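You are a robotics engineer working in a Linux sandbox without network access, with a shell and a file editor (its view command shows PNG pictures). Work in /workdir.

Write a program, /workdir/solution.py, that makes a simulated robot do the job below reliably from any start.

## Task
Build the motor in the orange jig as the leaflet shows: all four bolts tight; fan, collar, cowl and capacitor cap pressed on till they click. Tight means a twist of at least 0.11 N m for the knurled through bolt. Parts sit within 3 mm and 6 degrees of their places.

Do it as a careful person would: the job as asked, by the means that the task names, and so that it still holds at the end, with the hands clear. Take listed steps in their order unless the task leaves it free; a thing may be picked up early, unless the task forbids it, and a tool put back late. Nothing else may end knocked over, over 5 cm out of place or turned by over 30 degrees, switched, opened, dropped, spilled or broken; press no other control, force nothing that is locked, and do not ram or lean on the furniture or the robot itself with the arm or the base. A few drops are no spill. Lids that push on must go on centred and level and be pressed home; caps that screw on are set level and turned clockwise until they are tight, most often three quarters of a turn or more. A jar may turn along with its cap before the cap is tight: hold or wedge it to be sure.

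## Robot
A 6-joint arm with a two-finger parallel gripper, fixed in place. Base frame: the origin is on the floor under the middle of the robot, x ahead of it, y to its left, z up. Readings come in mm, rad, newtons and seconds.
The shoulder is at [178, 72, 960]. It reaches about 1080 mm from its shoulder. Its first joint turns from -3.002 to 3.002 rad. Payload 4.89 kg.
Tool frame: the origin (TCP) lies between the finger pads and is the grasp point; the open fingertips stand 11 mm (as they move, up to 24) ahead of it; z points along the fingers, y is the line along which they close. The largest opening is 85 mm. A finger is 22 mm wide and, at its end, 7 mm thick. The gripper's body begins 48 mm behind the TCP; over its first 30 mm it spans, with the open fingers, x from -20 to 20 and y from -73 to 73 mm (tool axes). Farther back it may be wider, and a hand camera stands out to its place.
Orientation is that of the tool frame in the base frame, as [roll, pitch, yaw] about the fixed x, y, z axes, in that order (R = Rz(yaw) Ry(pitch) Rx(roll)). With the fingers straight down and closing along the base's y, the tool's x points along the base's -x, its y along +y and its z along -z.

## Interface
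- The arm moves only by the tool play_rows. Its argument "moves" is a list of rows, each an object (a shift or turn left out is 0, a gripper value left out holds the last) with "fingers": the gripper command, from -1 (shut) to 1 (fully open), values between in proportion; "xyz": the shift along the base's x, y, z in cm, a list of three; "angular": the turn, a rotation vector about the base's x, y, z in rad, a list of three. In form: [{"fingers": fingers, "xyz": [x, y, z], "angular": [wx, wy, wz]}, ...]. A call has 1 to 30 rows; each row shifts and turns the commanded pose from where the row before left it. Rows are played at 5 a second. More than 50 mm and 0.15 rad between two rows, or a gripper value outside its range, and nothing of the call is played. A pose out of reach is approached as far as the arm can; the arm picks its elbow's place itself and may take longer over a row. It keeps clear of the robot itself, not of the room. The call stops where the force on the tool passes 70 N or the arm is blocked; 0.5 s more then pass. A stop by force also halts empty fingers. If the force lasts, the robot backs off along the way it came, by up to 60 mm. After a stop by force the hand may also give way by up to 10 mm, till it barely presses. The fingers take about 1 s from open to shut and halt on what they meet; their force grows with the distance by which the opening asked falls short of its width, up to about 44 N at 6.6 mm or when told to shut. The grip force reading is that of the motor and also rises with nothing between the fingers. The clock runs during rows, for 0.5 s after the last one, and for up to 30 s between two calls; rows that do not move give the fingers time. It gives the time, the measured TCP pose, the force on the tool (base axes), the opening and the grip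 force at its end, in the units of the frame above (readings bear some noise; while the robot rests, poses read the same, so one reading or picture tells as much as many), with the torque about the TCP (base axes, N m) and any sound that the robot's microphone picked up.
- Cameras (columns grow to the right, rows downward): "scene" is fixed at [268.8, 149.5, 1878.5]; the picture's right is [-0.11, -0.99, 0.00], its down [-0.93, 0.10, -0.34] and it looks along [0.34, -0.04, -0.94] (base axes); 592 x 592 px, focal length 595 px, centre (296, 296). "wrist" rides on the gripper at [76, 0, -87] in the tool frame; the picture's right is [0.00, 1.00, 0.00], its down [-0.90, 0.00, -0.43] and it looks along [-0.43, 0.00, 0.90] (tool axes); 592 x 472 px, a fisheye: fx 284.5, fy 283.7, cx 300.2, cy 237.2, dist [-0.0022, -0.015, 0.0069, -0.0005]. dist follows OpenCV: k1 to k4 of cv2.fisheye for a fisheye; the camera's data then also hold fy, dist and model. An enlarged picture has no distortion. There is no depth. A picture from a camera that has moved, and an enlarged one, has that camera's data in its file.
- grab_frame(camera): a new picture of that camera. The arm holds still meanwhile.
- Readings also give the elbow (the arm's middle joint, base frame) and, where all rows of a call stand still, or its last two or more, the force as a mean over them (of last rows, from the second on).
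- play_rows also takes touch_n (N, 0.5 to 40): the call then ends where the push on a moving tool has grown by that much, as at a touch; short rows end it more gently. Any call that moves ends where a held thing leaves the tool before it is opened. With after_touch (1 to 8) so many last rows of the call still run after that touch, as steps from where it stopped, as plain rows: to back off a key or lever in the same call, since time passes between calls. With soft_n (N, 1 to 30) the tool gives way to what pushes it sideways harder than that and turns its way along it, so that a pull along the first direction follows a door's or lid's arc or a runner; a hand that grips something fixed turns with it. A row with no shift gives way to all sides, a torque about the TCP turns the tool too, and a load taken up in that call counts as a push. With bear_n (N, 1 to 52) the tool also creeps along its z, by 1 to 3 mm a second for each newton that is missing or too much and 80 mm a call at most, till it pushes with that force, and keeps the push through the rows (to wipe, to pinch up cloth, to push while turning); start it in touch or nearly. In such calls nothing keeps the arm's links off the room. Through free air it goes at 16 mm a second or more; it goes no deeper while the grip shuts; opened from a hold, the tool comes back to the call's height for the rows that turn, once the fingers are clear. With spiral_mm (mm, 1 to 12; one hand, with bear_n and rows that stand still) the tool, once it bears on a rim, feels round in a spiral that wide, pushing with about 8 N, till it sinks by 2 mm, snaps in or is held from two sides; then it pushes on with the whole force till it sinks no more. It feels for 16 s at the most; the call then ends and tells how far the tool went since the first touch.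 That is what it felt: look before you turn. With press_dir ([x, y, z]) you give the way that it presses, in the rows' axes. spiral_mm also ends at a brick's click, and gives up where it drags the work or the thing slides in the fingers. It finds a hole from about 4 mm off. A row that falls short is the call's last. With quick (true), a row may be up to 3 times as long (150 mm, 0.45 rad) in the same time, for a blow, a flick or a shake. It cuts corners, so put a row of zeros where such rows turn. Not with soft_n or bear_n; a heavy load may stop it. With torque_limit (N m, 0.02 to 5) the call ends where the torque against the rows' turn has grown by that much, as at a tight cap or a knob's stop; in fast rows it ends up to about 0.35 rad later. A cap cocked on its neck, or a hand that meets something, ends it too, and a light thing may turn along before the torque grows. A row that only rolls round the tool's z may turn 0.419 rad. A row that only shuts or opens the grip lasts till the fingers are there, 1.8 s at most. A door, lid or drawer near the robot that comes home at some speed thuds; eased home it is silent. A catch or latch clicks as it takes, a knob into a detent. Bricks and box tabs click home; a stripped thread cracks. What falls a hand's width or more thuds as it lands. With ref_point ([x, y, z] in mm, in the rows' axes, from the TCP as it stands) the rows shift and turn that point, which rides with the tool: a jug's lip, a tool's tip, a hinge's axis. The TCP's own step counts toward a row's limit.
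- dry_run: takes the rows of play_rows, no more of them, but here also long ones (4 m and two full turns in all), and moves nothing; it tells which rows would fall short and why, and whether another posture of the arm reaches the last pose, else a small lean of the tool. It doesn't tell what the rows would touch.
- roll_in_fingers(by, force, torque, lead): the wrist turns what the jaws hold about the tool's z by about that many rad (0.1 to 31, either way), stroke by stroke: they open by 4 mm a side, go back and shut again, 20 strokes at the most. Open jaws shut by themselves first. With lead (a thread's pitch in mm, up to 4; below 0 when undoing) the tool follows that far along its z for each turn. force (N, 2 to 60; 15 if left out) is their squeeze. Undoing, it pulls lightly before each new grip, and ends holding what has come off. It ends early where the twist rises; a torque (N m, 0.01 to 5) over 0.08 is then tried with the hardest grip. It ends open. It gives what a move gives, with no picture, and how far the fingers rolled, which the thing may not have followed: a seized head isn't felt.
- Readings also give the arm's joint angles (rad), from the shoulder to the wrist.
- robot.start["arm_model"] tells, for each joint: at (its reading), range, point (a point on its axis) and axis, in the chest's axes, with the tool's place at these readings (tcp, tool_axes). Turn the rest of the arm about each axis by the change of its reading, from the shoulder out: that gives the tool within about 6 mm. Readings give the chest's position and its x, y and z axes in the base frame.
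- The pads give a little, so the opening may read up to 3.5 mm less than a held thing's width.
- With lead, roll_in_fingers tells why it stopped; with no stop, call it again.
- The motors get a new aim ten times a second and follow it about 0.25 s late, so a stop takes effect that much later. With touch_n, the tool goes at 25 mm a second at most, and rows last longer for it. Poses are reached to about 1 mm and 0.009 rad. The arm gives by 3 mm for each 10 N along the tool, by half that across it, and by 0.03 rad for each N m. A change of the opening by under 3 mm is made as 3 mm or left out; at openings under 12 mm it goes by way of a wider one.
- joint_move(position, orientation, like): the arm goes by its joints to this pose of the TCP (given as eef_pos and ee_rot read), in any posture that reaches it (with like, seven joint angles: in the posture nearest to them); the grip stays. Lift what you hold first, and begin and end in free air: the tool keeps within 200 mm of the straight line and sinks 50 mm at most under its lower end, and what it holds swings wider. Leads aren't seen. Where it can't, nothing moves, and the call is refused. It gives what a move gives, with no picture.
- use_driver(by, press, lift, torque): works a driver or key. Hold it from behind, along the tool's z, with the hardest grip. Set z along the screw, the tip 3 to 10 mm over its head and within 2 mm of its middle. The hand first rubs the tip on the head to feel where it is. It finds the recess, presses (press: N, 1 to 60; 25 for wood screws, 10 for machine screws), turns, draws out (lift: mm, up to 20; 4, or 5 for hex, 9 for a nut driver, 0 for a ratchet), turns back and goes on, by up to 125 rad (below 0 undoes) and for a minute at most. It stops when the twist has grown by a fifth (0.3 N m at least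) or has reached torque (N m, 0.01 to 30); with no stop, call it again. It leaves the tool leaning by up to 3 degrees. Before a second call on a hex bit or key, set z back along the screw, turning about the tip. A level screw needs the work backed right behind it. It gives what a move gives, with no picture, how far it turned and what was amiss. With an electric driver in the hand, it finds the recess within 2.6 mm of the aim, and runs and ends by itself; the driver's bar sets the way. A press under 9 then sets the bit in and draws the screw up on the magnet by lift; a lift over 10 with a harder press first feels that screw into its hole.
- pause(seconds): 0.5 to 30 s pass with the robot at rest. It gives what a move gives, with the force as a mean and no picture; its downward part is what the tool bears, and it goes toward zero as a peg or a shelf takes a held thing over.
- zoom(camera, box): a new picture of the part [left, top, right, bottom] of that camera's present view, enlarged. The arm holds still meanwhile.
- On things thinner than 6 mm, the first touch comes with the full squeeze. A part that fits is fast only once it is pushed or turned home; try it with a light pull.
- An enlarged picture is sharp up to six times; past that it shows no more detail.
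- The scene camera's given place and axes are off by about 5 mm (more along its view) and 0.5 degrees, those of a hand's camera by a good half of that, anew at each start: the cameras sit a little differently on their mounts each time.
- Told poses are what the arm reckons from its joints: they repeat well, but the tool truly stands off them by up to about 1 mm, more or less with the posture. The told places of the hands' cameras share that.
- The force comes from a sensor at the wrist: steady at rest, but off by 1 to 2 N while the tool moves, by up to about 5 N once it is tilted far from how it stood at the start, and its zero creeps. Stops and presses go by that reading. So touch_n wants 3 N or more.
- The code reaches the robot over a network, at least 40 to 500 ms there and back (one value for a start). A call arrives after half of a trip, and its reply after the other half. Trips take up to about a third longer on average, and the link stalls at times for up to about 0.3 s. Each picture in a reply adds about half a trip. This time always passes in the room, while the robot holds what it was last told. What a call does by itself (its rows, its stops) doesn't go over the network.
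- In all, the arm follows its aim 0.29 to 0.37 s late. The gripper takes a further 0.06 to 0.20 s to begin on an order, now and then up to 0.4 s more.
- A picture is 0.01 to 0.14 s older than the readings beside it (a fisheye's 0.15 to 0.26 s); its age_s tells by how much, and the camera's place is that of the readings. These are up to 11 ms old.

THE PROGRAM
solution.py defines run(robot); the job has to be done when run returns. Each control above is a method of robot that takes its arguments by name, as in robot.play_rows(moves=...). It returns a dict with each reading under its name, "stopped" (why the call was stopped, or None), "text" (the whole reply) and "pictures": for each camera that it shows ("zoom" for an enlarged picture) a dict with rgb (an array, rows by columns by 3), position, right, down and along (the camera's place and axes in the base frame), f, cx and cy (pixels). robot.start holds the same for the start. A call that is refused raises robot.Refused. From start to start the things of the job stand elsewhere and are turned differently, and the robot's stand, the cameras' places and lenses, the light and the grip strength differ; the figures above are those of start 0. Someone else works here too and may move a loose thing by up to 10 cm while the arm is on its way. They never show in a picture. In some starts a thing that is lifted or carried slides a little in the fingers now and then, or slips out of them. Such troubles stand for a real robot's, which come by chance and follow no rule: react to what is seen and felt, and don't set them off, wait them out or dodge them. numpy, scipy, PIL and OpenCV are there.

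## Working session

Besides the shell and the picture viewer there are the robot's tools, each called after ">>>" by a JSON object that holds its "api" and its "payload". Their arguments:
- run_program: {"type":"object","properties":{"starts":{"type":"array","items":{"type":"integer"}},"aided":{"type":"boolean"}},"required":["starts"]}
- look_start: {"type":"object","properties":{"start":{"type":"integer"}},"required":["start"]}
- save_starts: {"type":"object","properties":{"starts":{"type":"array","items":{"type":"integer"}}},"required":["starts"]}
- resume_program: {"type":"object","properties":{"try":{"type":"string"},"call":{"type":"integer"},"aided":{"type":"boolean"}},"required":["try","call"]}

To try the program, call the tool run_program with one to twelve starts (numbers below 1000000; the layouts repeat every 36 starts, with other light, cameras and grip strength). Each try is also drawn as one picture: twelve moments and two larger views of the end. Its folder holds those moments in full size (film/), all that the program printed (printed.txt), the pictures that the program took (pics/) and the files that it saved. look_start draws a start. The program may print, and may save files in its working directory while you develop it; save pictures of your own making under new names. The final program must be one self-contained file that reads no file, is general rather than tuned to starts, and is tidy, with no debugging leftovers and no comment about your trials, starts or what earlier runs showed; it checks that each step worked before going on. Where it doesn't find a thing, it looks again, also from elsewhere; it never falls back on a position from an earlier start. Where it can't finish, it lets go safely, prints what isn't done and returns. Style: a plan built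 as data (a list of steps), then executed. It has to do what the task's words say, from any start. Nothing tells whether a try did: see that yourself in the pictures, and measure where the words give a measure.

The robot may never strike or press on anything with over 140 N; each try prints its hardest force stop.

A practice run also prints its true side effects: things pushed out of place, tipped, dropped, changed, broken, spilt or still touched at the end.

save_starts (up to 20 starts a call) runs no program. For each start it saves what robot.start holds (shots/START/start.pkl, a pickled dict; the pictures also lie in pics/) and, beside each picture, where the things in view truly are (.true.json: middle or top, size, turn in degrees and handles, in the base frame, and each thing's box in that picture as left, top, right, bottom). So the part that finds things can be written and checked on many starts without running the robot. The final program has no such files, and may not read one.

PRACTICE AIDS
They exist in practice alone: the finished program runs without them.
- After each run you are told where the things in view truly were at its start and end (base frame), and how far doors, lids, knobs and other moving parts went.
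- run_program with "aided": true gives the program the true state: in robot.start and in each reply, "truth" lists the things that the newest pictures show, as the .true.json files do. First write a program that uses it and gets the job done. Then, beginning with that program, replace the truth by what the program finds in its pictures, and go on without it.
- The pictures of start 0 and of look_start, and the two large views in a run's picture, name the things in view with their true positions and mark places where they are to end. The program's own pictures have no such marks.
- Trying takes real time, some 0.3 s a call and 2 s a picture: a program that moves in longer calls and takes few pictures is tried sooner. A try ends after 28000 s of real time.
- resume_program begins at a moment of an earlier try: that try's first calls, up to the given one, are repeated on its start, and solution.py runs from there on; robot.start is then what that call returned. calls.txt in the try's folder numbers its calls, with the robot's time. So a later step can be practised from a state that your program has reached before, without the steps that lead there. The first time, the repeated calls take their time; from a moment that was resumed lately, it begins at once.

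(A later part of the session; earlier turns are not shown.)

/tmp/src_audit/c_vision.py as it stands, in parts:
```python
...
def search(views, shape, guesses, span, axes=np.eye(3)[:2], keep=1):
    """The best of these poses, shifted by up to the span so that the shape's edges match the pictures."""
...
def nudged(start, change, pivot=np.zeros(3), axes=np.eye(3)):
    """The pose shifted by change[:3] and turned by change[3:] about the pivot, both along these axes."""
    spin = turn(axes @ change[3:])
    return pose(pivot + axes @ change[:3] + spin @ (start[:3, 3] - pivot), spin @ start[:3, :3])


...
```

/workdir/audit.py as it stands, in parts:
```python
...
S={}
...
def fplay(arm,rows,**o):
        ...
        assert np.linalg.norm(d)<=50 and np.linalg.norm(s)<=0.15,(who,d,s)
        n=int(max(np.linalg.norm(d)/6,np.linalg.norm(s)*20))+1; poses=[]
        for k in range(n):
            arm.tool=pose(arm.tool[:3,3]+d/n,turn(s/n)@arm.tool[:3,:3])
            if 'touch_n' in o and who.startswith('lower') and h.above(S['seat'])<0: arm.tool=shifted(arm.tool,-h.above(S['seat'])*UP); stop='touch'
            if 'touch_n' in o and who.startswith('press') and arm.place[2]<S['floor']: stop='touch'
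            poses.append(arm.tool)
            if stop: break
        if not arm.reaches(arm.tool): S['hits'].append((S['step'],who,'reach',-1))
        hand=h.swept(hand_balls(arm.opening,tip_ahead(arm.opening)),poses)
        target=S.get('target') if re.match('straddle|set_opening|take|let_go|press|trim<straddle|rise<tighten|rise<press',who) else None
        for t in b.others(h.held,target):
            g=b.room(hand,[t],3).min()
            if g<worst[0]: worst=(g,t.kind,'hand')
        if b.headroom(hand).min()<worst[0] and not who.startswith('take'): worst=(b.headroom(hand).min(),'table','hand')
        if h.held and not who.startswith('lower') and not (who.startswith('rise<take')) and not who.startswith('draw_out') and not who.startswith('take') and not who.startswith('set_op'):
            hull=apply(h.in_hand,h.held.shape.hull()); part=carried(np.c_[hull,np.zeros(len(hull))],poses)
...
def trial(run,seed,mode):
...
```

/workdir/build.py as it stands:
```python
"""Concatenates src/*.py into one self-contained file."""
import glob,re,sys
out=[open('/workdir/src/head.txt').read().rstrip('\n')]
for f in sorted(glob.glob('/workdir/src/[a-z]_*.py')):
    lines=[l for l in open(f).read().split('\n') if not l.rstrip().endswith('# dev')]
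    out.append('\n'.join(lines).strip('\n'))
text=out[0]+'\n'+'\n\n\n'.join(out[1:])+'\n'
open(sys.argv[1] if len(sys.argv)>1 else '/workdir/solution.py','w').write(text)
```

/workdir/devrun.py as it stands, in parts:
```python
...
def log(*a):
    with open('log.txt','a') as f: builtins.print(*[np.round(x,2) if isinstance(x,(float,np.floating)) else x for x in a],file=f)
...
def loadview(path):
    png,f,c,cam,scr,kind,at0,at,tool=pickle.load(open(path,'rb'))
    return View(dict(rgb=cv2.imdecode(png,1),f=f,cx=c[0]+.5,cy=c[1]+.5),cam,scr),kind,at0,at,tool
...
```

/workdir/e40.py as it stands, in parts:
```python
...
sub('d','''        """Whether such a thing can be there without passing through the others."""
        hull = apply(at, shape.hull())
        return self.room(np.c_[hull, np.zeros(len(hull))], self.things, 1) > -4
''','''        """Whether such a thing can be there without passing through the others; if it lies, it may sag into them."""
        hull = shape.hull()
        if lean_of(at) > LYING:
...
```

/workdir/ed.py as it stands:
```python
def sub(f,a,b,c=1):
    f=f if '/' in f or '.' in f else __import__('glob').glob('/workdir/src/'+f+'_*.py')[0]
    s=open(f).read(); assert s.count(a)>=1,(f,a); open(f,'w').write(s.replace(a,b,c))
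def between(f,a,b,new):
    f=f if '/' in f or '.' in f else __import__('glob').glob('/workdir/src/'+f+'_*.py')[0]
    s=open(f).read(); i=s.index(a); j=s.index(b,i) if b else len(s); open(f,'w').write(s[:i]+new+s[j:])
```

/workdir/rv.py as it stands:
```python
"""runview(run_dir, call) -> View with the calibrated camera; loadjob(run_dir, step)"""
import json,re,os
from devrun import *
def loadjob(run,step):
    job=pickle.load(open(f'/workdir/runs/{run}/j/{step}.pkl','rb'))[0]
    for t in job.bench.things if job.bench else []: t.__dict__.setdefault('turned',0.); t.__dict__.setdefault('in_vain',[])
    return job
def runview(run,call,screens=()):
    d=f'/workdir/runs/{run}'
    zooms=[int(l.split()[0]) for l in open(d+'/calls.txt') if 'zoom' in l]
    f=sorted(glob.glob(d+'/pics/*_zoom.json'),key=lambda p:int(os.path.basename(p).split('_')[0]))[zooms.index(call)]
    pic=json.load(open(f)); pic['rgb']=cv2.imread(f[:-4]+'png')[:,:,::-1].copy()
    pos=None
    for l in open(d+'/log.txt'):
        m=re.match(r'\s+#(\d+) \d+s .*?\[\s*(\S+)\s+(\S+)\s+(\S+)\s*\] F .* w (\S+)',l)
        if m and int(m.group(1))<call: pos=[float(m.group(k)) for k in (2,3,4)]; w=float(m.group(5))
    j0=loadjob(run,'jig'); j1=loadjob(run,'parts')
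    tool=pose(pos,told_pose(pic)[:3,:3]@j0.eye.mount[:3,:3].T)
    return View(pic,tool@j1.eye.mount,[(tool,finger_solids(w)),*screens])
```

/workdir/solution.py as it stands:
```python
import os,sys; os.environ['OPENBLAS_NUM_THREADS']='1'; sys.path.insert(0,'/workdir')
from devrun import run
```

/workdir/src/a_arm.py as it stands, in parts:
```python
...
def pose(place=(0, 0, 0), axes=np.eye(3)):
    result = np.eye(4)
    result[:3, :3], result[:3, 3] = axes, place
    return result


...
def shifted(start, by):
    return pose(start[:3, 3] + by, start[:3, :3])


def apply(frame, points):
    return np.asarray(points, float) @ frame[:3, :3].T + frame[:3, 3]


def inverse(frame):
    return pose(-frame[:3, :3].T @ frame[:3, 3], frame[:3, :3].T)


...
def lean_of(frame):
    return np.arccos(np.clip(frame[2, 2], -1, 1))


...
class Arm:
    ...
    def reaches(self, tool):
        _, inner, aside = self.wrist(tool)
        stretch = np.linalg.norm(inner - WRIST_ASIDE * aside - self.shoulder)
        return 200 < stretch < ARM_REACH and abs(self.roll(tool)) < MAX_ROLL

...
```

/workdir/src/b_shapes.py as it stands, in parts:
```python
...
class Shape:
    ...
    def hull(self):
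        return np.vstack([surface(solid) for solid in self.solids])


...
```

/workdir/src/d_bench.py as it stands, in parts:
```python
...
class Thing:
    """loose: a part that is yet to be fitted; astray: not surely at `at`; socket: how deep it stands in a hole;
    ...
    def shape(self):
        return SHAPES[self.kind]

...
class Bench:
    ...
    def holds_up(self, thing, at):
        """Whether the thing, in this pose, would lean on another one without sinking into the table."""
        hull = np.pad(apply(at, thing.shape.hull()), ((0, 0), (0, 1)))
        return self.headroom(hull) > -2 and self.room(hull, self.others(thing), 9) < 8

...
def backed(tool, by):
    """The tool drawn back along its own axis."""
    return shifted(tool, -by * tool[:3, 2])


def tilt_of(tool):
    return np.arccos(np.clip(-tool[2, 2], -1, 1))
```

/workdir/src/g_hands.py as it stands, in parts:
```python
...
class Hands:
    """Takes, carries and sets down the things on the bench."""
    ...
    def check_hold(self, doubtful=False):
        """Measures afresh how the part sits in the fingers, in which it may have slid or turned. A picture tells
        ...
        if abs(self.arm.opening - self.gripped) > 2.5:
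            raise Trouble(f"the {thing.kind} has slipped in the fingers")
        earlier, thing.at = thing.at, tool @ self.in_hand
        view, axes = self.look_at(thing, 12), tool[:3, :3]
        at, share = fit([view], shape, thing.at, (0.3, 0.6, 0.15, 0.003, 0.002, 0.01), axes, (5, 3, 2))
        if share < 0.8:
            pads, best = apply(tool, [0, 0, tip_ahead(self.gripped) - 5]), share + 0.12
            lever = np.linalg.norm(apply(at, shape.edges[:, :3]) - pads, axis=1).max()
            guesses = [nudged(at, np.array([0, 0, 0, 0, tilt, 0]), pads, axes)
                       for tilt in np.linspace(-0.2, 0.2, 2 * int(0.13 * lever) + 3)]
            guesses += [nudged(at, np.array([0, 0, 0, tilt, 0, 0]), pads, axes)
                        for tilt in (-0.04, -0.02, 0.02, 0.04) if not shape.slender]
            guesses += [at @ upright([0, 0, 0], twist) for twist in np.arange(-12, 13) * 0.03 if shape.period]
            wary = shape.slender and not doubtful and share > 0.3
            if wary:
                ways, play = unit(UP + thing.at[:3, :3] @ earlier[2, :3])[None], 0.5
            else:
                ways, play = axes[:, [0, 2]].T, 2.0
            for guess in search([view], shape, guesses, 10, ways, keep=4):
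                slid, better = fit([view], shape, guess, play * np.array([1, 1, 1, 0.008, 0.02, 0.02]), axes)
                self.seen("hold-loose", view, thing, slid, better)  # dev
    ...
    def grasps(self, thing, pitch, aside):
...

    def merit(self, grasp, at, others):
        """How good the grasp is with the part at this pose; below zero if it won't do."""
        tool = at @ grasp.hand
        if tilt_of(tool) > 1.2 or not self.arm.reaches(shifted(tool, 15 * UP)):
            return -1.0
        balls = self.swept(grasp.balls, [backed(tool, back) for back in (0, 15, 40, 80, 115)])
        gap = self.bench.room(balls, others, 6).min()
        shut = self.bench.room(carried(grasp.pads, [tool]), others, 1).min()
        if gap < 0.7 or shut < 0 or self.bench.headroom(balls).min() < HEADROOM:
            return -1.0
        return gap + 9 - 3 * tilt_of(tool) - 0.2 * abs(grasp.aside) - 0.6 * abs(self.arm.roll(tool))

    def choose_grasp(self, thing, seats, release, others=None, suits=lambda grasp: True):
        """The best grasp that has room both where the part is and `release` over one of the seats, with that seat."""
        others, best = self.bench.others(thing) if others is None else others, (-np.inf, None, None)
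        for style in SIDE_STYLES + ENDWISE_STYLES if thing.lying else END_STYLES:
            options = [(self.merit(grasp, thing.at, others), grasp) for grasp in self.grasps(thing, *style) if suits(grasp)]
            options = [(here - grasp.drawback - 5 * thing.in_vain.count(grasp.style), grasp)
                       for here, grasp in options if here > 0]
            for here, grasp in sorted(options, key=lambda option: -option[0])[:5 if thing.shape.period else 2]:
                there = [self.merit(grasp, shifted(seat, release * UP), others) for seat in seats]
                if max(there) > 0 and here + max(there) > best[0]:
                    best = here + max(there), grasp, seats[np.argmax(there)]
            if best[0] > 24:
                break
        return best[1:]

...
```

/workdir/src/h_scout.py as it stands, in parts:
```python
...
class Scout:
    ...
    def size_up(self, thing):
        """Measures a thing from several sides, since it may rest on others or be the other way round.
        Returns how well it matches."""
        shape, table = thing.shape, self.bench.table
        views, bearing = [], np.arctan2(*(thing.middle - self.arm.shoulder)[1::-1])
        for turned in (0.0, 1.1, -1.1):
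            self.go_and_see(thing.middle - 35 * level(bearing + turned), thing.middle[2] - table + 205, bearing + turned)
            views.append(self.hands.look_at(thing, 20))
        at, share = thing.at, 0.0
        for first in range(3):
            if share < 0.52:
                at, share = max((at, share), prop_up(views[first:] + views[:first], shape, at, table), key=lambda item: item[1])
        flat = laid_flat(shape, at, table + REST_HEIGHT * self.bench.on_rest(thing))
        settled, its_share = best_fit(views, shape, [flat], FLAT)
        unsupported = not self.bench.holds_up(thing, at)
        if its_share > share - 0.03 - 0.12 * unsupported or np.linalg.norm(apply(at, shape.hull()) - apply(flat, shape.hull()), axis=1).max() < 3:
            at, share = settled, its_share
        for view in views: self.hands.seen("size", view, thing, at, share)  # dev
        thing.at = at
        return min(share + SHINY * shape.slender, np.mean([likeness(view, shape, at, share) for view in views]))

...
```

View /tmp/m.png

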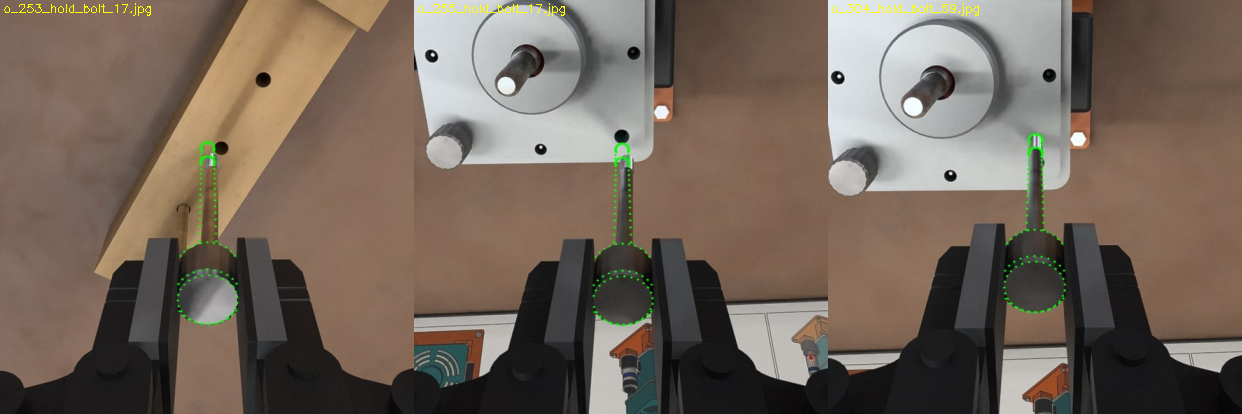

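```bash
cd /workdir; cat t38.py; for r in 254 262; do echo "--- $r"; grep -E "^!!|^==|grasp |aside|dropped on|askew|locate bolt|lowered|hold bolt" runs/044_start$r/log.txt | awk '/^== bolt 1 at/{f=1} f' | cut -c1-135 | sed 's/moved \[[^]]*\] //' | head -75; done
```

```text
from audit import *
_f=Arm.follow
def follow(arm,legs,**k):
    n=len(S['hits']); t0=arm.tool; w0=arm.opening; _f(arm,legs,**k)
    if any(h[2]==sys.argv[5] and h[0]==sys.argv[4] for h in S['hits'][n:]):
        job=S['job']; h=job.hands; F=inverse(job.bench.frame); B=h.balls()
        print('opening',w0,arm.opening,[len(l) for l in legs])
        for p in [t0]+sum(legs,[]): print(apply(F,p[:3,3]).round(),'tilt',round(tilt_of(p),2),np.round(job.bench.room(carried(B,[p]),job.bench.others(h.held),30),1))
        sys.exit()
Arm.follow=follow
trial(sys.argv[1],int(sys.argv[2]),sys.argv[3] if sys.argv[3]!='plain' else None)
--- 254
== bolt 1 at call 227, clock 390.1, real 519, cpu 62
   grasp bolt 0 0 14.8
   #229 locate bolt: [ 0.  0. -0.] share 0.84 at [639.8 434.6   4.2] ERR [-1.2  0.6  0.8] tilt 0
   #234 hold bolt: [-0.1 -0.  -0. ] share 0.87 at [640.2 434.4  54. ] ERR [-0.9  0.6  0.6] tilt 0
   ** dropped on purpose at [576.04 442.12  61.67]
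!! bolt 1: a part slipped out of the fingers
   #241 locate bolt: [-0. -0. -0.] share 0.09 at [637.6 431.9   4.1] ERR [-25.4  20.    0.7] tilt 0
   grasp bolt 1.2 0.0 14.8
   #254 locate bolt: [ 0.   0.  -0.4] share 0.51 at [619.8 398.9   2.4] ERR [-1.6 -1.1  0.4] tilt 86
   #256 locate bolt: [0.  0.  0.5] share 0.36 at [620.3 400.1   2.4] ERR [-1.3 -0.2  0.4] tilt 86
   #260 hold bolt: [ 0.1 -0.  -0.5] share 0.36 at [619.9 398.2  16. ] ERR [-1.4 -0.6 -0.1] tilt 86
   #262 hold bolt: [ 0.3  0.  -0.1] share 0.33 at [469.9 524.8 133.2] ERR [-1.   1.5 -0.2] tilt 1
   lowered 77.01 [0.61 0.33] [-0.6  1.5 -1.6]
   #265 hold bolt: [ 0.1  0.  -0. ] share 0.22 at [471.6 524.7 117.6] ERR [-0.7  1.4  0.2] tilt 2
   lowered 77.1 [-0.38 -0.56] [-0.3  1.2 -1.9]
   lowered 6.64 [-0.13  1.6 ] [-0.4  0.8 -1.2]
   #276 locate bolt: [0. 0. 0.] share 0.00 at [474.3 527.1  40.8] ERR [ 3.3  3.1 -0.6] tilt 0
!! bolt 1: the bolt is not on its seat
   #279 locate bolt: [ 0. -0. -0.] share 0.78 at [470.8 524.2  40.9] ERR [-0.2  0.2 -0.5] tilt 0
== bolt 2 at call 279, clock 510.7, real 712, cpu 98
   grasp bolt 0 0 14.8
   #281 locate bolt: [ 0. -0.  0.] share 0.87 at [662.9 412.1   4.2] ERR [-0.1  0.1  0.8] tilt 0
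   #286 hold bolt: [-0.  -0.1 -0. ] share 0.85 at [663.  412.   53.8] ERR [-0.1  1.   0.4] tilt 0
   ** dropped on purpose at [532.25 580.56  27.62]
!! bolt 2: a part slipped out of the fingers
   grasp bolt 0.78 0.0 14.8
   #304 locate bolt: [0.  0.  0.4] share 0.65 at [597.3 557.5   2.4] ERR [-0.2  0.7  0.4] tilt 86
   #306 locate bolt: [-0.  -0.   0.4] share 0.52 at [597.7 558.    2.4] ERR [-0.1  1.   0.4] tilt 86
   #310 hold bolt: [-0.2  0.2  0.4] share 0.42 at [597.7 557.7  16.4] ERR [-0.1  0.6  0.4] tilt 86
   #312 hold bolt: [ 0.   0.5 -0.4] share 0.68 at [422.7 571.3 133.4] ERR [-0.7  0.2 -0. ] tilt 1
   lowered 5.5 [-0.01  0.54] [ 1.5 -0.1  0.8]
   #317 locate bolt: [-0. -0.  0.] share 0.36 at [424.  570.7  41.3] ERR [ 0.   0.7 -0.1] tilt 0
!! bolt 2: the bolt is not on its seat
   #320 locate bolt: [ 0.1  0.1 -0. ] share 0.91 at [423.7 570.2  42.5] ERR [-0.3  0.2  1.1] tilt 0
== bolt 3 at call 320, clock 622.5, real 917, cpu 137
   grasp bolt 0 0 14.8
   #322 locate bolt: [-0.  0. -0.] share 0.90 at [685.1 389.2   4.2] ERR [-0.9  0.2  0.8] tilt 0
   #327 hold bolt: [ 0.4 -0.1 -0. ] share 0.85 at [685.2 389.4  54.1] ERR [-0.9  0.1  0.7] tilt 0
   ** dropped on purpose at [508.99 411.32  31.93]
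!! bolt 3: a part slipped out of the fingers
   aside cap 0 27
   lowered 0.23 [ 0.24 -0.09] [ 0.8 -0.6  0.7]
   grasp bolt -1.2 0.0 14.8
   #361 locate bolt: [0.  0.  0.1] share 0.64 at [557.3 394.9   2.4] ERR [-0.4 -0.7  0.4] tilt 86
   #363 locate bolt: [ 0.   0.  -0.2] share 0.53 at [557.3 394.9   2.4] ERR [-0.3 -0.6  0.4] tilt 86
!! bolt 3: the fingers met something beside the bolt
   grasp bolt 1.2 0.0 14.8
   #388 locate bolt: [ 0.   0.  -0.2] share 0.51 at [556.7 394.4   2.4] ERR [-0.9 -0.9  0.4] tilt 86
   #390 locate bolt: [-0. -0. -0.] share 0.40 at [557.3 395.5   2.4] ERR [-0.3  0.2  0.4] tilt 86
!! bolt 3: the fingers met something beside the bolt
   aside bolt -1.5 4.6
   #411 locate bolt: [0.  0.  0.6] share 0.55 at [557.1 395.    2.4] ERR [-0.6 -0.7  0.4] tilt 86
   #413 locate bolt: [-0.  -0.   0.5] share 0.53 at [557.2 395.9   2.4] ERR [-0.6 -0.3  0.4] tilt 86
   #417 hold bolt: [ 0.   0.  -0.3] share 0.68 at [557.1 395.3  15.7] ERR [-0.6 -0.3  0.6] tilt 86
   #419 hold bolt: [0.  0.  0.6] share 0.66 at [753.7  97.3  17.3] ERR [-0.1  1.3  0.1] tilt 87
   lowered -0.09 [0.32 0.28] [ 0.7 -0.9  0.4]
   #427 locate bolt: [-0.  -0.  -0.1] share 0.57 at [752.7  96.9   2.5] ERR [0.3 0.6 0.4] tilt 86
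   grasp bolt -0.95 0.0 14.8
   #429 locate bolt: [0. 0. 0.] share 0.68 at [752.4  96.9   2.5] ERR [0.1 0.6 0.4] tilt 86
   #431 locate bolt: [ 0.  0. -0.] share 0.69 at [752.3  97.3   2.5] ERR [0.  1.  0.4] tilt 86
   #436 hold bolt: [-0.3  0.2  0.7] share 0.76 at [752.5  97.4  15.7] ERR [-0.1  0.7  0.7] tilt 86
   #438 hold bolt: [-0.1  0.1  0. ] share 0.84 at [377.6 524.3 133.5] ERR [-0.2  0.2  0.1] tilt 0
   lowered 5.17 [ 0.39 -0.5 ] [-0.8  0.1  0.9]
   #444 locate bolt: [ 0. -0. -0.] share 0.80 at [377.3 524.3  40.8] ERR [-0.7  0.3 -0.6] tilt 0
== bolt 4 at call 444, clock 955.3, real 1642, cpu 278
   grasp bolt 0 0 14.8
   #446 locate bolt: [0. 0. 0.] share 0.87 at [708.  366.9   4.2] ERR [-1.1  0.9  0.8] tilt 0
   #451 hold bolt: [-0.2 -0.1 -0. ] share 0.89 at [708.  366.7  54.6] ERR [-0.1  0.9  0.2] tilt 0
   ** dropped on purpose at [471.44 430.69  82.02]
!! bolt 4: a part slipped out of the fingers
   #458 locate bolt: [ 0. -0.  0.] share 0.12 at [425.8 472.3  40.8] ERR [-45.2 -51.7  -0.6] tilt 0
   aside bolt 1.5 4.6
   #471 locate bolt: [-0. -0.  0.] share 0.57 at [529.9 382.1   2.4] ERR [0.  0.7 0.4] tilt 86
   #473 locate bolt: [ 0.   0.  -0.1] share 0.55 at [529.5 381.9   2.4] ERR [-0.4  0.6  0.4] tilt 86
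   #477 hold bolt: [0.  0.  0.4] share 0.62 at [529.6 382.1  16.2] ERR [-0.6  0.5  0.2] tilt 86
--- 262
== bolt 1 at call 371, clock 584.0, real 718, cpu 95
   grasp bolt 0 0 14.8
   #373 locate bolt: [-0.  0. -0.] share 0.80 at [640.3 434.2   4.2] ERR [0.2 0.2 0.5] tilt 0
   #378 hold bolt: [ 0.1 -0.1  0. ] share 0.87 at [640.  434.1  53.4] ERR [-0.1  0.3 -0.4] tilt 0
   ** dropped on purpose at [527.81 462.93  41.21]
!! bolt 1: a part slipped out of the fingers
   grasp bolt 0.6 0.0 14.8
   #401 locate bolt: [-0.   0.  -0.3] share 0.69 at [576.2 394.6   2.4] ERR [-0.2 -0.2  0. ] tilt 86
   #403 locate bolt: [-0.  0.  0.] share 0.57 at [576.1 394.6   2.4] ERR [-0.2 -0.2  0. ] tilt 86
   #407 hold bolt: [ 0.   0.1 -0.1] share 0.47 at [577.5 394.3  16.4] ERR [ 0.8  0.6 -0. ] tilt 86
   #409 hold bolt: [-0.3 -0.6  0.7] share 0.58 at [471.7 522.3 133.5] ERR [-0.1  0.8 -0.3] tilt 1
   lowered 1.91 [-0.3   0.11] [-0.7 -0.3 -1.2]
   #414 locate bolt: [ 0.  0. -0.] share 0.64 at [470.9 523.8  41.1] ERR [-0.1 -0.2 -0.7] tilt 0
== bolt 2 at call 414, clock 696.8, real 955, cpu 143
   grasp bolt 0 0 14.8
   #416 locate bolt: [ 0.  0. -0.] share 0.85 at [663.2 411.5   4.3] ERR [ 0.1 -0.5  0.5] tilt 0
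   #421 hold bolt: [-0.1 -0.1  0. ] share 0.79 at [662.9 411.8  54.7] ERR [-0.2 -0.2 -0.1] tilt 0
   ** dropped on purpose at [532.84 580.87  27.21]
!! bolt 2: a part slipped out of the fingers
   grasp bolt 0.95 0.0 14.8
   #439 locate bolt: [-0.  -0.   0.1] share 0.55 at [579.5 569.9  -4.4] ERR [-0.   0.3 -3.7] tilt 86
   #441 locate bolt: [-0. -0. -0.] share 0.48 at [579.7 570.3  -4.4] ERR [ 0.1  0.7 -3.7] tilt 86
   #445 hold bolt: [-0.2  0.1  0.6] share 0.33 at [580.3 570.9   9.4] ERR [ 0.4  0.6 -4. ] tilt 86
   #447 hold bolt: [-0.   0.3 -0.2] share 0.44 at [423.6 570.2 132.7] ERR [ 0.1  4.3 -0. ] tilt 4
   lowered 77.56 [-0.18  0.1 ] [-1.9 -0.2 -1.4]
   #450 hold bolt: [-0.   0.5 -0.3] share 0.52 at [423.7 570.3 118.4] ERR [-0.   4.1  0.6] tilt 4
   lowered 77.39 [-0.13 -0.55] [-1.1  0.1 -1.9]
   lowered 77.55 [0.23 1.49] [-1.2  0.2 -1.6]
   lowered 77.49 [ 0.82 -0.65] [-1.9  0.6 -1.7]
   #461 hold bolt: [-0.  -0.2  0.1] share 0.59 at [425.9 569.6 118.4] ERR [-0.3  3.8  0.6] tilt 4
   lowered 77.34 [0.03 0.4 ] [-1.8  0.  -1.3]
   lowered 77.34 [1.15 0.7 ] [-1.4  0.2 -1.9]
   lowered 77.18 [ 0.35 -1.65] [-1.4 -0.4 -1.7]
   #472 hold bolt: [-0.   0.1 -0.1] share 0.54 at [425.1 568.6 118. ] ERR [0.  3.7 0.3] tilt 4
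   lowered 77.46 [-1.3   1.55] [-1.2 -0.3 -2.3]
   lowered 77.5 [-2.08 -0.93] [-1.8 -0.1 -1.2]
   lowered 77.43 [ 2.74 -0.79] [-2.   0.5 -1.8]
   #484 hold bolt: [-0.   0.4 -0.2] share 0.65 at [427.1 569.4 118.3] ERR [-0.6  4.6  0.5] tilt 5
   lowered 77.58 [-1.25 -1.5 ] [-1.5 -0.1 -1.4]
   lowered 77.47 [1.65 1.74] [-1.7 -0.6 -2.3]
   lowered 77.41 [-2.56  1.53] [-1.3 -0.2 -1.4]
   #495 hold bolt: [-0.   0.4 -0.2] share 0.66 at [421.9 571.8 118.3] ERR [0.1 4.7 0.5] tilt 4
   lowered 77.52 [ 0.69 -2.44] [-1.5  0.  -1.7]
!! bolt 2: the bolt does not go in
   #503 hold bolt: [-0.1  0.1  0.3] share 0.51 at [581.4 571.4  39.3] ERR [-1.4  0.5 -3.9] tilt 86
   lowered 0.32 [0.43 0.44] [-0.3 -0.5  0.9]
   grasp bolt 1.2 0.0 14.8
   #521 locate bolt: [0.  0.  0.7] share 0.55 at [581.7 570.    2.4] ERR [ 0.4 -1.2  0. ] tilt 86
   #523 locate bolt: [0.  0.  0.1] share 0.42 at [581.9 570.7   2.4] ERR [ 0.6 -0.5  0. ] tilt 86
   #527 hold bolt: [-0.1  0.1  0.4] share 0.56 at [582.  570.6  16.2] ERR [ 0.5 -0.  -0.2] tilt 86
   #529 hold bolt: [ 0.   0.3 -0.1] share 0.47 at [424.6 570.6 133. ] ERR [-0.9 -0.4 -0.7] tilt 0
   lowered 77.14 [-0.94  0.21] [-2.3 -1.3 -2.8]
   #532 hold bolt: [ 0.   0.1 -0. ] share 0.43 at [423.7 570.4 117.9] ERR [-0.2  0.2  0.2] tilt 0
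   lowered 77.04 [0.6  0.12] [-2.1 -0.9 -2.9]
   lowered 76.93 [-0.56 -1.45] [-1.9 -1.3 -2.5]
   lowered 77.02 [-0.34  1.97] [-2.3 -1.  -2.8]
   #542 hold bolt: [ 0.  -0.1  0. ] share 0.38 at [424.7 572.2 117.8] ERR [-0.4 -0.1  0.1] tilt 1
   lowered 6.71 [-0.78 -0.3 ] [-2.3 -0.8 -2.2]
   #551 locate bolt: [0. 0. 0.] share 0.00 at [421.9 572.5  40.8] ERR [-2.1  2.5 -1. ] tilt 0
!! bolt 2: the bolt is not on its seat
   #554 locate bolt: [-0. -0. -0.] share 0.73 at [424.  570.3  40.9] ERR [-0.   0.3 -0.9] tilt 0
!! The motor is built.
```

```bash
cd /workdir; python3 - <<'E'
from ed import *
sub('g','''    def merit(self, grasp, at, others):
        """How good the grasp is with the part at this pose; below zero if it won't do."""
        tool = at @ grasp.hand
        if tilt_of(tool) > 1.2 or not self.arm.reaches(shifted(tool, 15 * UP)):
''','''    def merit(self, grasp, at, others, socket=0.0):
        """How good the grasp is with the part at this pose, and for lifting it straight out of a socket there;
        below zero if it won't do."""
        tool = at @ grasp.hand
        if tilt_of(tool) > 1.2 or not self.arm.reaches(shifted(tool, (socket + 15) * UP)):
''')
sub('g','''            options = [(self.merit(grasp, thing.at, others), grasp) for grasp in self.grasps(thing, *style) if suits(grasp)]
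''','''            options = [(self.merit(grasp, thing.at, others, thing.socket), grasp)
                       for grasp in self.grasps(thing, *style) if suits(grasp)]
''')
between('g','''            guesses = [nudged(at, np.array([0, 0, 0, 0, tilt, 0]), pads, axes)''','''            guesses += [at @ upright''','''            tilts = np.linspace(-0.2, 0.2, 2 * int(0.13 * lever) + 3)
            guesses = [nudged(at, np.array([0, 0, 0, roll, tilt, 0]), pads, axes) for tilt in tilts
                       for roll in (0, -0.02, 0.02, -0.04, 0.04) if not roll or shape.slender or abs(tilt) < 0.001]
''')
sub('h','''        unsupported = not self.bench.holds_up(thing, at)
        if its_share > share - 0.03 - 0.12 * unsupported or np.linalg.norm(apply(at, shape.hull()) - apply(flat, shape.hull()), axis=1).max() < 3:
''','''        hull = apply(at, shape.hull())
        doubt = 1.0 if hull[:, 2].min() < table - 3.5 else 0.03 if self.bench.holds_up(thing, at) else 0.15
        if its_share > share - doubt or np.linalg.norm(hull - apply(flat, shape.hull()), axis=1).max() < 3:
''')
E
sed -n '/def check_hold/,/def drift/p' src/g_hands.py | sed -n 8,22p; sed -n '/^def search/,/^def /p' src/c_vision.py; ls runs/*/v/*hold* | wc -l
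```

```text
        view, axes = self.look_at(thing, 12), tool[:3, :3]
        at, share = fit([view], shape, thing.at, (0.3, 0.6, 0.15, 0.003, 0.002, 0.01), axes, (5, 3, 2))
        if share < 0.8:
            pads, best = apply(tool, [0, 0, tip_ahead(self.gripped) - 5]), share + 0.12
            lever = np.linalg.norm(apply(at, shape.edges[:, :3]) - pads, axis=1).max()
            tilts = np.linspace(-0.2, 0.2, 2 * int(0.13 * lever) + 3)
            guesses = [nudged(at, np.array([0, 0, 0, roll, tilt, 0]), pads, axes) for tilt in tilts
                       for roll in (0, -0.02, 0.02, -0.04, 0.04) if not roll or shape.slender or abs(tilt) < 0.001]
            guesses += [at @ upright([0, 0, 0], twist) for twist in np.arange(-12, 13) * 0.03 if shape.period]
            wary = shape.slender and not doubtful and share > 0.3
            if wary:
                ways, play = unit(UP + thing.at[:3, :3] @ earlier[2, :3])[None], 0.5
            else:
                ways, play = axes[:, [0, 2]].T, 2.0
            for guess in search([view], shape, guesses, 10, ways, keep=4):
def search(views, shape, guesses, span, axes=np.eye(3)[:2], keep=1):
    """The best of these poses, shifted by up to the span so that the shape's edges match the pictures."""
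    grains = np.array([view.grain(apply(guesses[0], [0, 0, shape.height / 2])) for view in views])
    pixels = np.max(span) / grains.min()
    blur = float(np.round(2 * np.clip(pixels / 10, 1, 4) if len(axes) < 3 else np.clip(pixels / 1.8, 2, 16)) / 2)
    shifts, found = grid(span, 1.2 * blur * grains.min(), axes), []
    for guess in guesses:
        scores = np.zeros(len(shifts))
        for view in views:
            points, along, shown = view.edges_of(shape, guess)
            if len(points) > 8:
                some = slice(None, None, 1 + int(min(blur / 2, len(points) / 70)))
                scores += view.match(points[some], along[some], shifts, blur) * min(1.0, shown / 0.5)
        found.append((scores.max(), shifted(guess, shifts[scores.argmax()] * (scores.max() > 0))))
    best = [at for _, at in sorted(found, key=lambda item: -item[0])[:keep]]
    return [search(views, shape, [at], 1.5 * blur * grains.min(), axes)[0] for at in best] if blur > 1.5 else best


def nudged(start, change, pivot=np.zeros(3), axes=np.eye(3)):
425
```

```bash
cd /workdir; cat > t41.py <<'E'
"""check_hold on saved views of slender parts: error of the middle, logged vs now"""
import os; os.environ['OPENBLAS_NUM_THREADS']='1'
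from rv import *
Hands.seen=lambda *a: None
class A: pass
rows=[]
for f in sorted(glob.glob('runs/04[0-9]_start*/v/*_hold.pkl')):
    view,kind,at0,at,tool=loadview(f)
    if kind not in('bolt','rotor'): continue
    n=int(os.path.basename(f)[:3]); run=f.split('/')[1]
    l=[l for l in open(f'runs/{run}/log.txt') if l.startswith(f'   #{n} hold {kind}') and 'ERR' in l]
    if not l: continue
    err=np.array(re.search(r'ERR \[([^]]*)\]',l[0]).group(1).split(),float)
    if np.linalg.norm(err)>12: continue
    sh=SHAPES[kind]; true=apply(at,[0,0,sh.height/2])-err
    out=[]
    for doubt in (False,True):
        arm=A(); arm.tool=tool; w=14.8 if kind=='bolt' else (7.8 if lean_of(inverse(tool)@at0@pose(axes=FINGERS_DOWN))<.55 else 40.6); arm.opening=w
        h=Hands(arm,None,None); t=Thing(kind,at0); h.held=t; h.in_hand=h.as_taken=inverse(tool)@at0; h.gripped=w; h.look_at=lambda *a: view
        t0=time.process_time()
        try: h.check_hold(doubt); out.append(np.linalg.norm(t.middle-true))
        except Trouble: out.append(-1)
    rows.append((np.linalg.norm(apply(at0,[0,0,sh.height/2])-true),np.linalg.norm(err),*out))
    if max(np.abs(rows[-1]))>2.0 or min(out)<0: print(run,n,kind,np.round(rows[-1],1),'%.1fs'%(time.process_time()-t0),flush=True)
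r=np.array(rows); print(len(r),'prior, logged, wary, doubtful: mean',np.abs(r).mean(0).round(2),'>2:',(r>2).sum(0))
E
timeout 560 python3 t41.py
```

```text
040_start157 85 rotor [5.5 5.5 5.5 1.1] 1.3s
042_start180 346 bolt [1.3 1.3 5.1 8.1] 0.8s
042_start180 348 bolt [1.2 1.1 0.9 7.9] 0.9s
042_start180 353 bolt [0.9 0.7 0.7 6.5] 1.0s
042_start182 290 bolt [1.6 3.3 2.8 2.4] 0.8s
042_start182 292 bolt [2.8 2.8 2.8 2.8] 0.9s
042_start182 295 bolt [3.3 3.4 3.4 3.4] 1.0s
042_start182 305 bolt [3.4 3.5 3.5 3.5] 1.0s
042_start182 316 bolt [3.2 3.2 3.2 3.2] 1.0s
042_start182 339 bolt [3.6 3.7 3.7 3.7] 1.0s
042_start182 348 bolt [3.8 3.8 3.8 1.7] 0.8s
042_start182 473 bolt [4.2 4.2 4.2 4.2] 0.8s
042_start182 479 bolt [9.6 9.6 9.6 9.6] 1.0s
042_start182 492 bolt [10.7 10.6 10.6 10.6] 1.0s
042_start182 502 bolt [11.6 11.6 11.6 11.6] 1.1s
042_start182 605 bolt [8.1 8.4 8.1 6.2] 1.0s
042_start182 608 bolt [8.6 8.5 8.5 8.1] 1.1s
042_start182 620 bolt [6.9 6.9 6.9 6.9] 1.2s
042_start182 785 bolt [8.2 8.2 8.2 8.2] 0.9s
042_start182 841 bolt [ 4.4  4.3  4.3 11.4] 0.9s
042_start182 844 bolt [ 5.1  2.1  5.  15.5] 0.9s
042_start182 857 bolt [ 0.5  0.5  0.5 12.2] 0.8s
042_start185 241 bolt [1.3 1.4 1.4 2.3] 0.6s
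042_start185 316 bolt [2.5 2.3 2.3 2.3] 0.8s
042_start185 359 bolt [2.2 2.2 2.2 2.4] 0.9s
042_start185 365 bolt [2.1 2.1 2.1 2.1] 1.0s
044_start254 260 bolt [ 1.7  1.5  1.5 21. ] 0.7s
044_start254 496 bolt [2.3 2.5 2.5 1.1] 0.9s
044_start262 445 bolt [4.1 4.1 2.2 2.4] 0.8s
044_start262 447 bolt [4.3 4.3 4.3 4.3] 1.0s
044_start262 450 bolt [4.3 4.1 4.1 4.1] 1.0s
044_start262 461 bolt [3.8 3.9 3.9 3.9] 1.0s
044_start262 472 bolt [3.7 3.7 3.7 3.7] 1.0s
044_start262 503 bolt [4.3 4.2 4.2 4.2] 0.8s
044_start263 174 rotor [2.5 2.6 2.6 2.6] 1.2s
044_start268 253 bolt [2.2 2.5 0.3 0.3] 1.0s
044_start268 255 bolt [2.3 2.3 2.3 3.3] 1.0s
044_start268 329 bolt [2.7 2.8 0.4 0.3] 1.1s
044_start268 331 bolt [2.6 2.5 4.1 4.1] 1.0s
72 prior, logged, wary, doubtful: mean [2.68 2.64 2.63 3.42] >2: [32 33 32 34]
```

```bash
cd /workdir; for r in 255 256 257; do grep -E "dropped on|scan (rear shield|cowl)" runs/044_start$r/log.txt | tail -4 | cut -c1-150; done; sed -i "s/        if not arm.reaches(arm.tool): S\['hits'\].append((S\['step'\],who,'reach',-1))/        _,inner,aside=arm.wrist(arm.tool); far=np.linalg.norm(inner-WRIST_ASIDE*aside-arm.shoulder)\n        if far>811: S['hits'].append((S['step'],who,'stretch',round(811-far)))/" audit.py; timeout 570 python3 audit.py plain 0 1 2>&1 | grep -vE "^[0-9]+ 0 [0-9]+s \{\}" | cut -c1-150
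```

```text
   #652 scan rear shield: moved [ 1.77 -0.98  0.09] [-0.  -0.   0.1] share 0.16 at [415.5 570.6   0.1] ERR [ 2.5  2.6 -0.1] tilt 180
   #655 scan rear shield: moved [ 0.45 -1.22  0.07] [0.  0.  0.3] share 0.18 at [408.9 576.8   0.1] ERR [-4.1  8.8 -0.1] tilt 180
   #669 scan rear shield: moved [-0.37  0.43  0.01] [ 0.  0. -0.] share 0.18 at [422.8 564.8   0.1] ERR [ 9.8 -3.2 -0.2] tilt 180
   #672 scan rear shield: moved [-2.69 -0.89 10.02] [ 0.1 -0.6  0.1] share 0.40 at [413.2 567.9  10.1] ERR [ 0.1 -0.1  9.9] tilt 180
   #562 scan rear shield: moved [-3.72  0.46 10.29] [-0.6 -0.6 -0.1] share 0.32 at [331.1 610.8  10.3] ERR [175.  -65.1  -3.5] tilt 0
   #565 scan rear shield: moved [ 0.26  0.5  -0.11] [-0.  -0.  -0.2] share 0.16 at [328.7 609.   -0.1] ERR [172.7 -67.  -14. ] tilt 0
   #582 scan rear shield: moved [-7.59  3.47 10.99] [ 0.  -0.2  0.2] share 0.32 at [330.7 610.7  11. ] ERR [174.6 -65.3  -2.8] tilt 0
   #602 scan rear shield: moved [ 2.55 -1.78 10.33] [ 0.4  0.4 -0.1] share 0.43 at [330.  611.7  10.4] ERR [174.1 -64.4  -3.5] tilt 0
   #669 scan cowl: moved [-3.21 -0.84 -0.04] [-0.  -0.   0.1] share 0.19 at [452.4 773.7  -0. ] ERR [ 10.4   2.7 -16.4] tilt 90
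   #684 scan cowl: moved [-0.52 -0.18 -0.05] [-0.  -0.  -0.2] share 0.18 at [459.2 772.3  -0.1] ERR [ 17.2   1.3 -16.4] tilt 90
   #687 scan cowl: moved [-0.26  0.02 -0.08] [-0.1  0.  -0.9] share 0.20 at [493.7 762.9  -0. ] ERR [ 51.7  -8.  -16.4] tilt 90
   #704 scan cowl: moved [ 0.41 -0.52  0.02] [0.  0.  0.2] share 0.09 at [454.6 777.4   0. ] ERR [ 12.6   6.4 -16.4] tilt 90
[0, 1, 2, 3, 4, 5, 6, 7, 8, 9, 10, 11, 12, 13, 14, 15, 16, 17, 18, 19]
3 0 18s {'drawn out': 1}
4 0 24s {'aside': 1}
  hit 044_start258 6 ('room in the jig', 'straddle<straddle<take', 'hand/jig') 0.1
  hit 044_start263 11 ('rotor upright in the rack', 'trim<straddle<straddle', 'stretch') -7
  hit 044_start263 11 ('rotor upright in the rack', 'straddle<straddle<take', 'stretch') -3
  hit 040_start157 13 ('room in the jig', 'trim<straddle<straddle', 'stretch') -35
  hit 040_start157 13 ('room in the jig', 'straddle<straddle<take', 'stretch') -30
  hit 042_start195 15 ('rotor upright in the rack', 'trim<straddle<straddle', 'stretch') -17
  hit 042_start195 15 ('rotor upright in the rack', 'straddle<straddle<take', 'stretch') -11
15 0 17s {'aside': 1}
16 0 24s {'aside': 1}
18 0 16s {'drawn out': 1}
19 0 23s {'drawn out': 2}
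```

```bash
cd /workdir; awk '/^== rear shield at/{f=1} f' runs/044_start256/log.txt | grep -v hold-loose | head -40 | cut -c1-175
```

```text
== rear shield at call 238, clock 416.2, real 504, cpu 58
   grasp rear shield 0 0 40
      #239 421s play_  [155.5 675.8 835.2] F [-0.5, 0.0, 0.1] w 49.1  
   #240 locate rear shield: moved [-0.17 -0.06 -0.1 ] [-0. -0. -0.] share 0.80 at [155.7 676.4  -0.1] ERR [-0.3  0.4  0. ] tilt 0
      #241 423s play_  [155.5 676.1 790.8] F [-0.1, -0.3, 0.5] w 49.1  
   #242 locate rear shield: moved [-0.22 -0.37  0.19] [0. 0. 0.] share 0.77 at [155.5 676.    0.1] ERR [-0.5 -0.   0.2] tilt 0
      #243 425s play_ {'touch_n': 7} [155.6 676.4 772.8] F [-0.1, -0.1, 0.6] w 49.1  
      #244 428s play_  [155.6 676.4 772.9] F [-0.4, 0.2, 0.7] w 40.0  
      #245 429s play_  [155.3 676.3 786.2] F [0.1, -0.5, -1.6] w 40.0  
   #246 hold rear shield: moved [-0.11  0.2  -0.05] [-0.   0.   0.1] share 0.79 at [155.1 676.1  13.3] ERR [-0.9  0.1 -0.5] tilt 0
      #247 436s play_  [449.8 544.1 955.1] F [-1.3, 0.0, 0.6] w 54.5  
      #248 437s play_  [449.8 544.1 955.1] F [-0.7, 0.1, 0.5] w 0.0  
   ** dropped on purpose at [449.36 544.02 182.25]
!! rear shield: a part slipped out of the fingers
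      #249 439s pause {'seconds': 1.0} [449.8 544.1 955.1] F [-0.3, 0.0, 0.5] w 0.0  
      #250 441s play_  [449.8 544.1 955.1] F [-0.7, 0.0, 0.3] w 48.9  
      #251 443s play_  [450.2 543.9 985.4] F [0.2, 0.2, 0.1] w 48.9  
      #252 446s play_  [ 497.1  522.2 1036.2] F [-0.3, 0.1, 0.7] w 85.3  
   #253 locate rear shield: moved [-1.38 -4.05 -0.09] [-0.   0.  -0.2] share 0.28 at [493.4 519.1 109.9] ERR [ 337.4 -156.9   96.1] tilt 0
      #254 449s play_  [ 455.7  549.6 1007. ] F [-0.5, 0.0, 0.7] w 85.3  
   #257 scan rear shield: moved [-0.76 -0.47  0.07] [-0.  -0.   0.2] share 0.19 at [329.  612.7   9.6] ERR [173.4 -64.1  -4.3] tilt 0
      #258 483s play_  [ 449.1  550.7 1005.7] F [-0.3, -0.2, 0.3] w 85.3  
   #261 scan rear shield: moved [0.56 0.13 0.13] [-0.  0. -0.] share 0.16 at [326.  615.6   0.2] ERR [170.  -60.4 -13.7] tilt 0
   #262 scan rear shield: moved [ 0.97 -0.54 -0.  ] [ 0.  -0.   0.4] share 0.15 at [440.7 555.7 132.8] ERR [ 286.9 -113.9  116.3] tilt 0
      #263 520s play_  [ 456.9  541.6 1007. ] F [-0.5, 0.0, 0.4] w 85.3  
      #267 554s play_  [ 697.6  531.4 1046.2] F [-0.8, -0.1, 0.3] w 85.3  
      #269 558s play_  [ 461.3  677.9 1046.9] F [0.1, -0.5, 0.4] w 85.3  
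      #271 562s play_  [ 250.   841.  1059.2] F [-0.2, 0.4, 0.9] w 85.3  
      #273 565s play_  [ 149.9  741.1 1046.3] F [-0.2, 0.1, 0.9] w 85.3  
   #275 scan rear shield: moved [-0.75  0.1   0.08] [-0.  -0.  -0.2] share 0.20 at [336.1 609.1   0.1] ERR [180.1 -66.9 -13.7] tilt 0
      #276 569s play_  [ 336.8  552.2 1046.3] F [-0.5, 0.1, 1.1] w 85.3  
   #278 scan rear shield: moved [-0.71 -2.49 10.98] [ 0.3 -0.3 -0.6] share 0.38 at [330.2 611.4  11. ] ERR [174.1 -64.7  -2.8] tilt 0
      #279 574s play_  [ 527.5  362.2 1047. ] F [-0.5, 0.3, 0.2] w 85.3  
   #281 scan rear shield: moved [ 0.66 -1.04  0.1 ] [0.  0.  0.1] share 0.19 at [327.  620.4   0.1] ERR [171.  -55.6 -13.7] tilt 0
      #282 578s play_  [ 714.7  174.5 1046.4] F [-0.4, 0.1, 0.7] w 85.3  
      #284 581s play_  [ 839.4  299.3 1046. ] F [-0.2, -0.5, 1.0] w 85.3  
      #286 585s play_  [ 699.   532.8 1046.6] F [-0.1, -0.6, 0.5] w 85.3  
   #288 scan rear shield: moved [0.45 0.49 0.08] [0. 0. 0.] share 0.19 at [318.3 617.1   0.1] ERR [162.3 -58.9 -13.8] tilt 0
      #289 589s play_  [ 514.9  661.2 1046.8] F [-0.1, -0.6, 0.7] w 85.3  
      #291 593s play_  [ 331.6  814.3 1058.9] F [-0.7, 0.0, 0.8] w 85.3  
```

```bash
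cd /workdir; python3 - <<'E'
from ed import *
sub('g','''        if tilt_of(tool) > 1.2 or not self.arm.reaches(shifted(tool, (socket + 15) * UP)):
''','''        if tilt_of(tool) > 1.2 or not all(map(self.arm.reaches, (shifted(tool, (socket + 15) * UP), backed(tool, 45)))):
''')
E
timeout 570 python3 audit.py plain 0 1 2>&1 | grep -vE "^[0-9]+ 0 [0-9]+s \{\}" | cut -c1-150
```

```text
[0, 1, 2, 3, 4, 5, 6, 7, 8, 9, 10, 11, 12, 13, 14, 15, 16, 17, 18, 19]
3 0 17s {'drawn out': 1}
4 0 22s {'aside': 1}
  hit 044_start258 6 ('room in the jig', 'straddle<straddle<take', 'hand/jig') 0.1
11 0 20s {'aside': 1}
15 0 17s {'aside': 1}
16 0 23s {'aside': 1}
18 0 16s {'drawn out': 1}
19 0 22s {'drawn out': 2}
```

```bash
cd /workdir; sed -i 's/backed(tool, 45)))):/backed(tool, 35)))):/' src/g_hands.py; cat > t42.py <<'E'
from audit import *
for r in ('044_start263','040_start157','042_start195'):
    trial(r,0,None); print(r,S['notes'])
E
python3 t42.py; python3 build.py; cp solution.py old/built_045.py; wc -l solution.py; grep -nE "# dev|note\(\"|seen\(|print_step" solution.py; awk 'length>135' solution.py | wc -l; python3 -c "import solution"
```

```text
044_start263 ['aside']
  hit 040_start157 0 ('room in the jig', 'trim<straddle<straddle', 'stretch') -13
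  hit 040_start157 0 ('room in the jig', 'straddle<straddle<take', 'stretch') -8
040_start157 []
  hit 042_start195 0 ('rotor upright in the rack', 'trim<straddle<straddle', 'stretch') -13
  hit 042_start195 0 ('rotor upright in the rack', 'straddle<straddle<take', 'stretch') -8
042_start195 ['aside']
1881 solution.py
1
```

```bash
cd /workdir; sed -i 's/backed(tool, 35)))):/backed(tool, 45)))):/' src/g_hands.py; awk 'length>130 {print FILENAME": "length": "$0}' src/*.py | grep -v "# dev" | cut -c1-200; python3 build.py; cp solution.py old/built_045.py; python3 -c "import solution"
```

```text
src/c_vision.py: 147:         half = int(min(np.abs(self.on_level(size * np.array([[0, 0], [0, 1], [1, 0], [1, 1]]), foot) - middle).max(), 250 * (1 + cell / 2)) / cell)
src/g_hands.py: 132:         return [Grasp(azimuth, pitch, width, height, aside=aside) for azimuth in (TURNS[::12] if thing.kind == "stator" else TURNS)]
```

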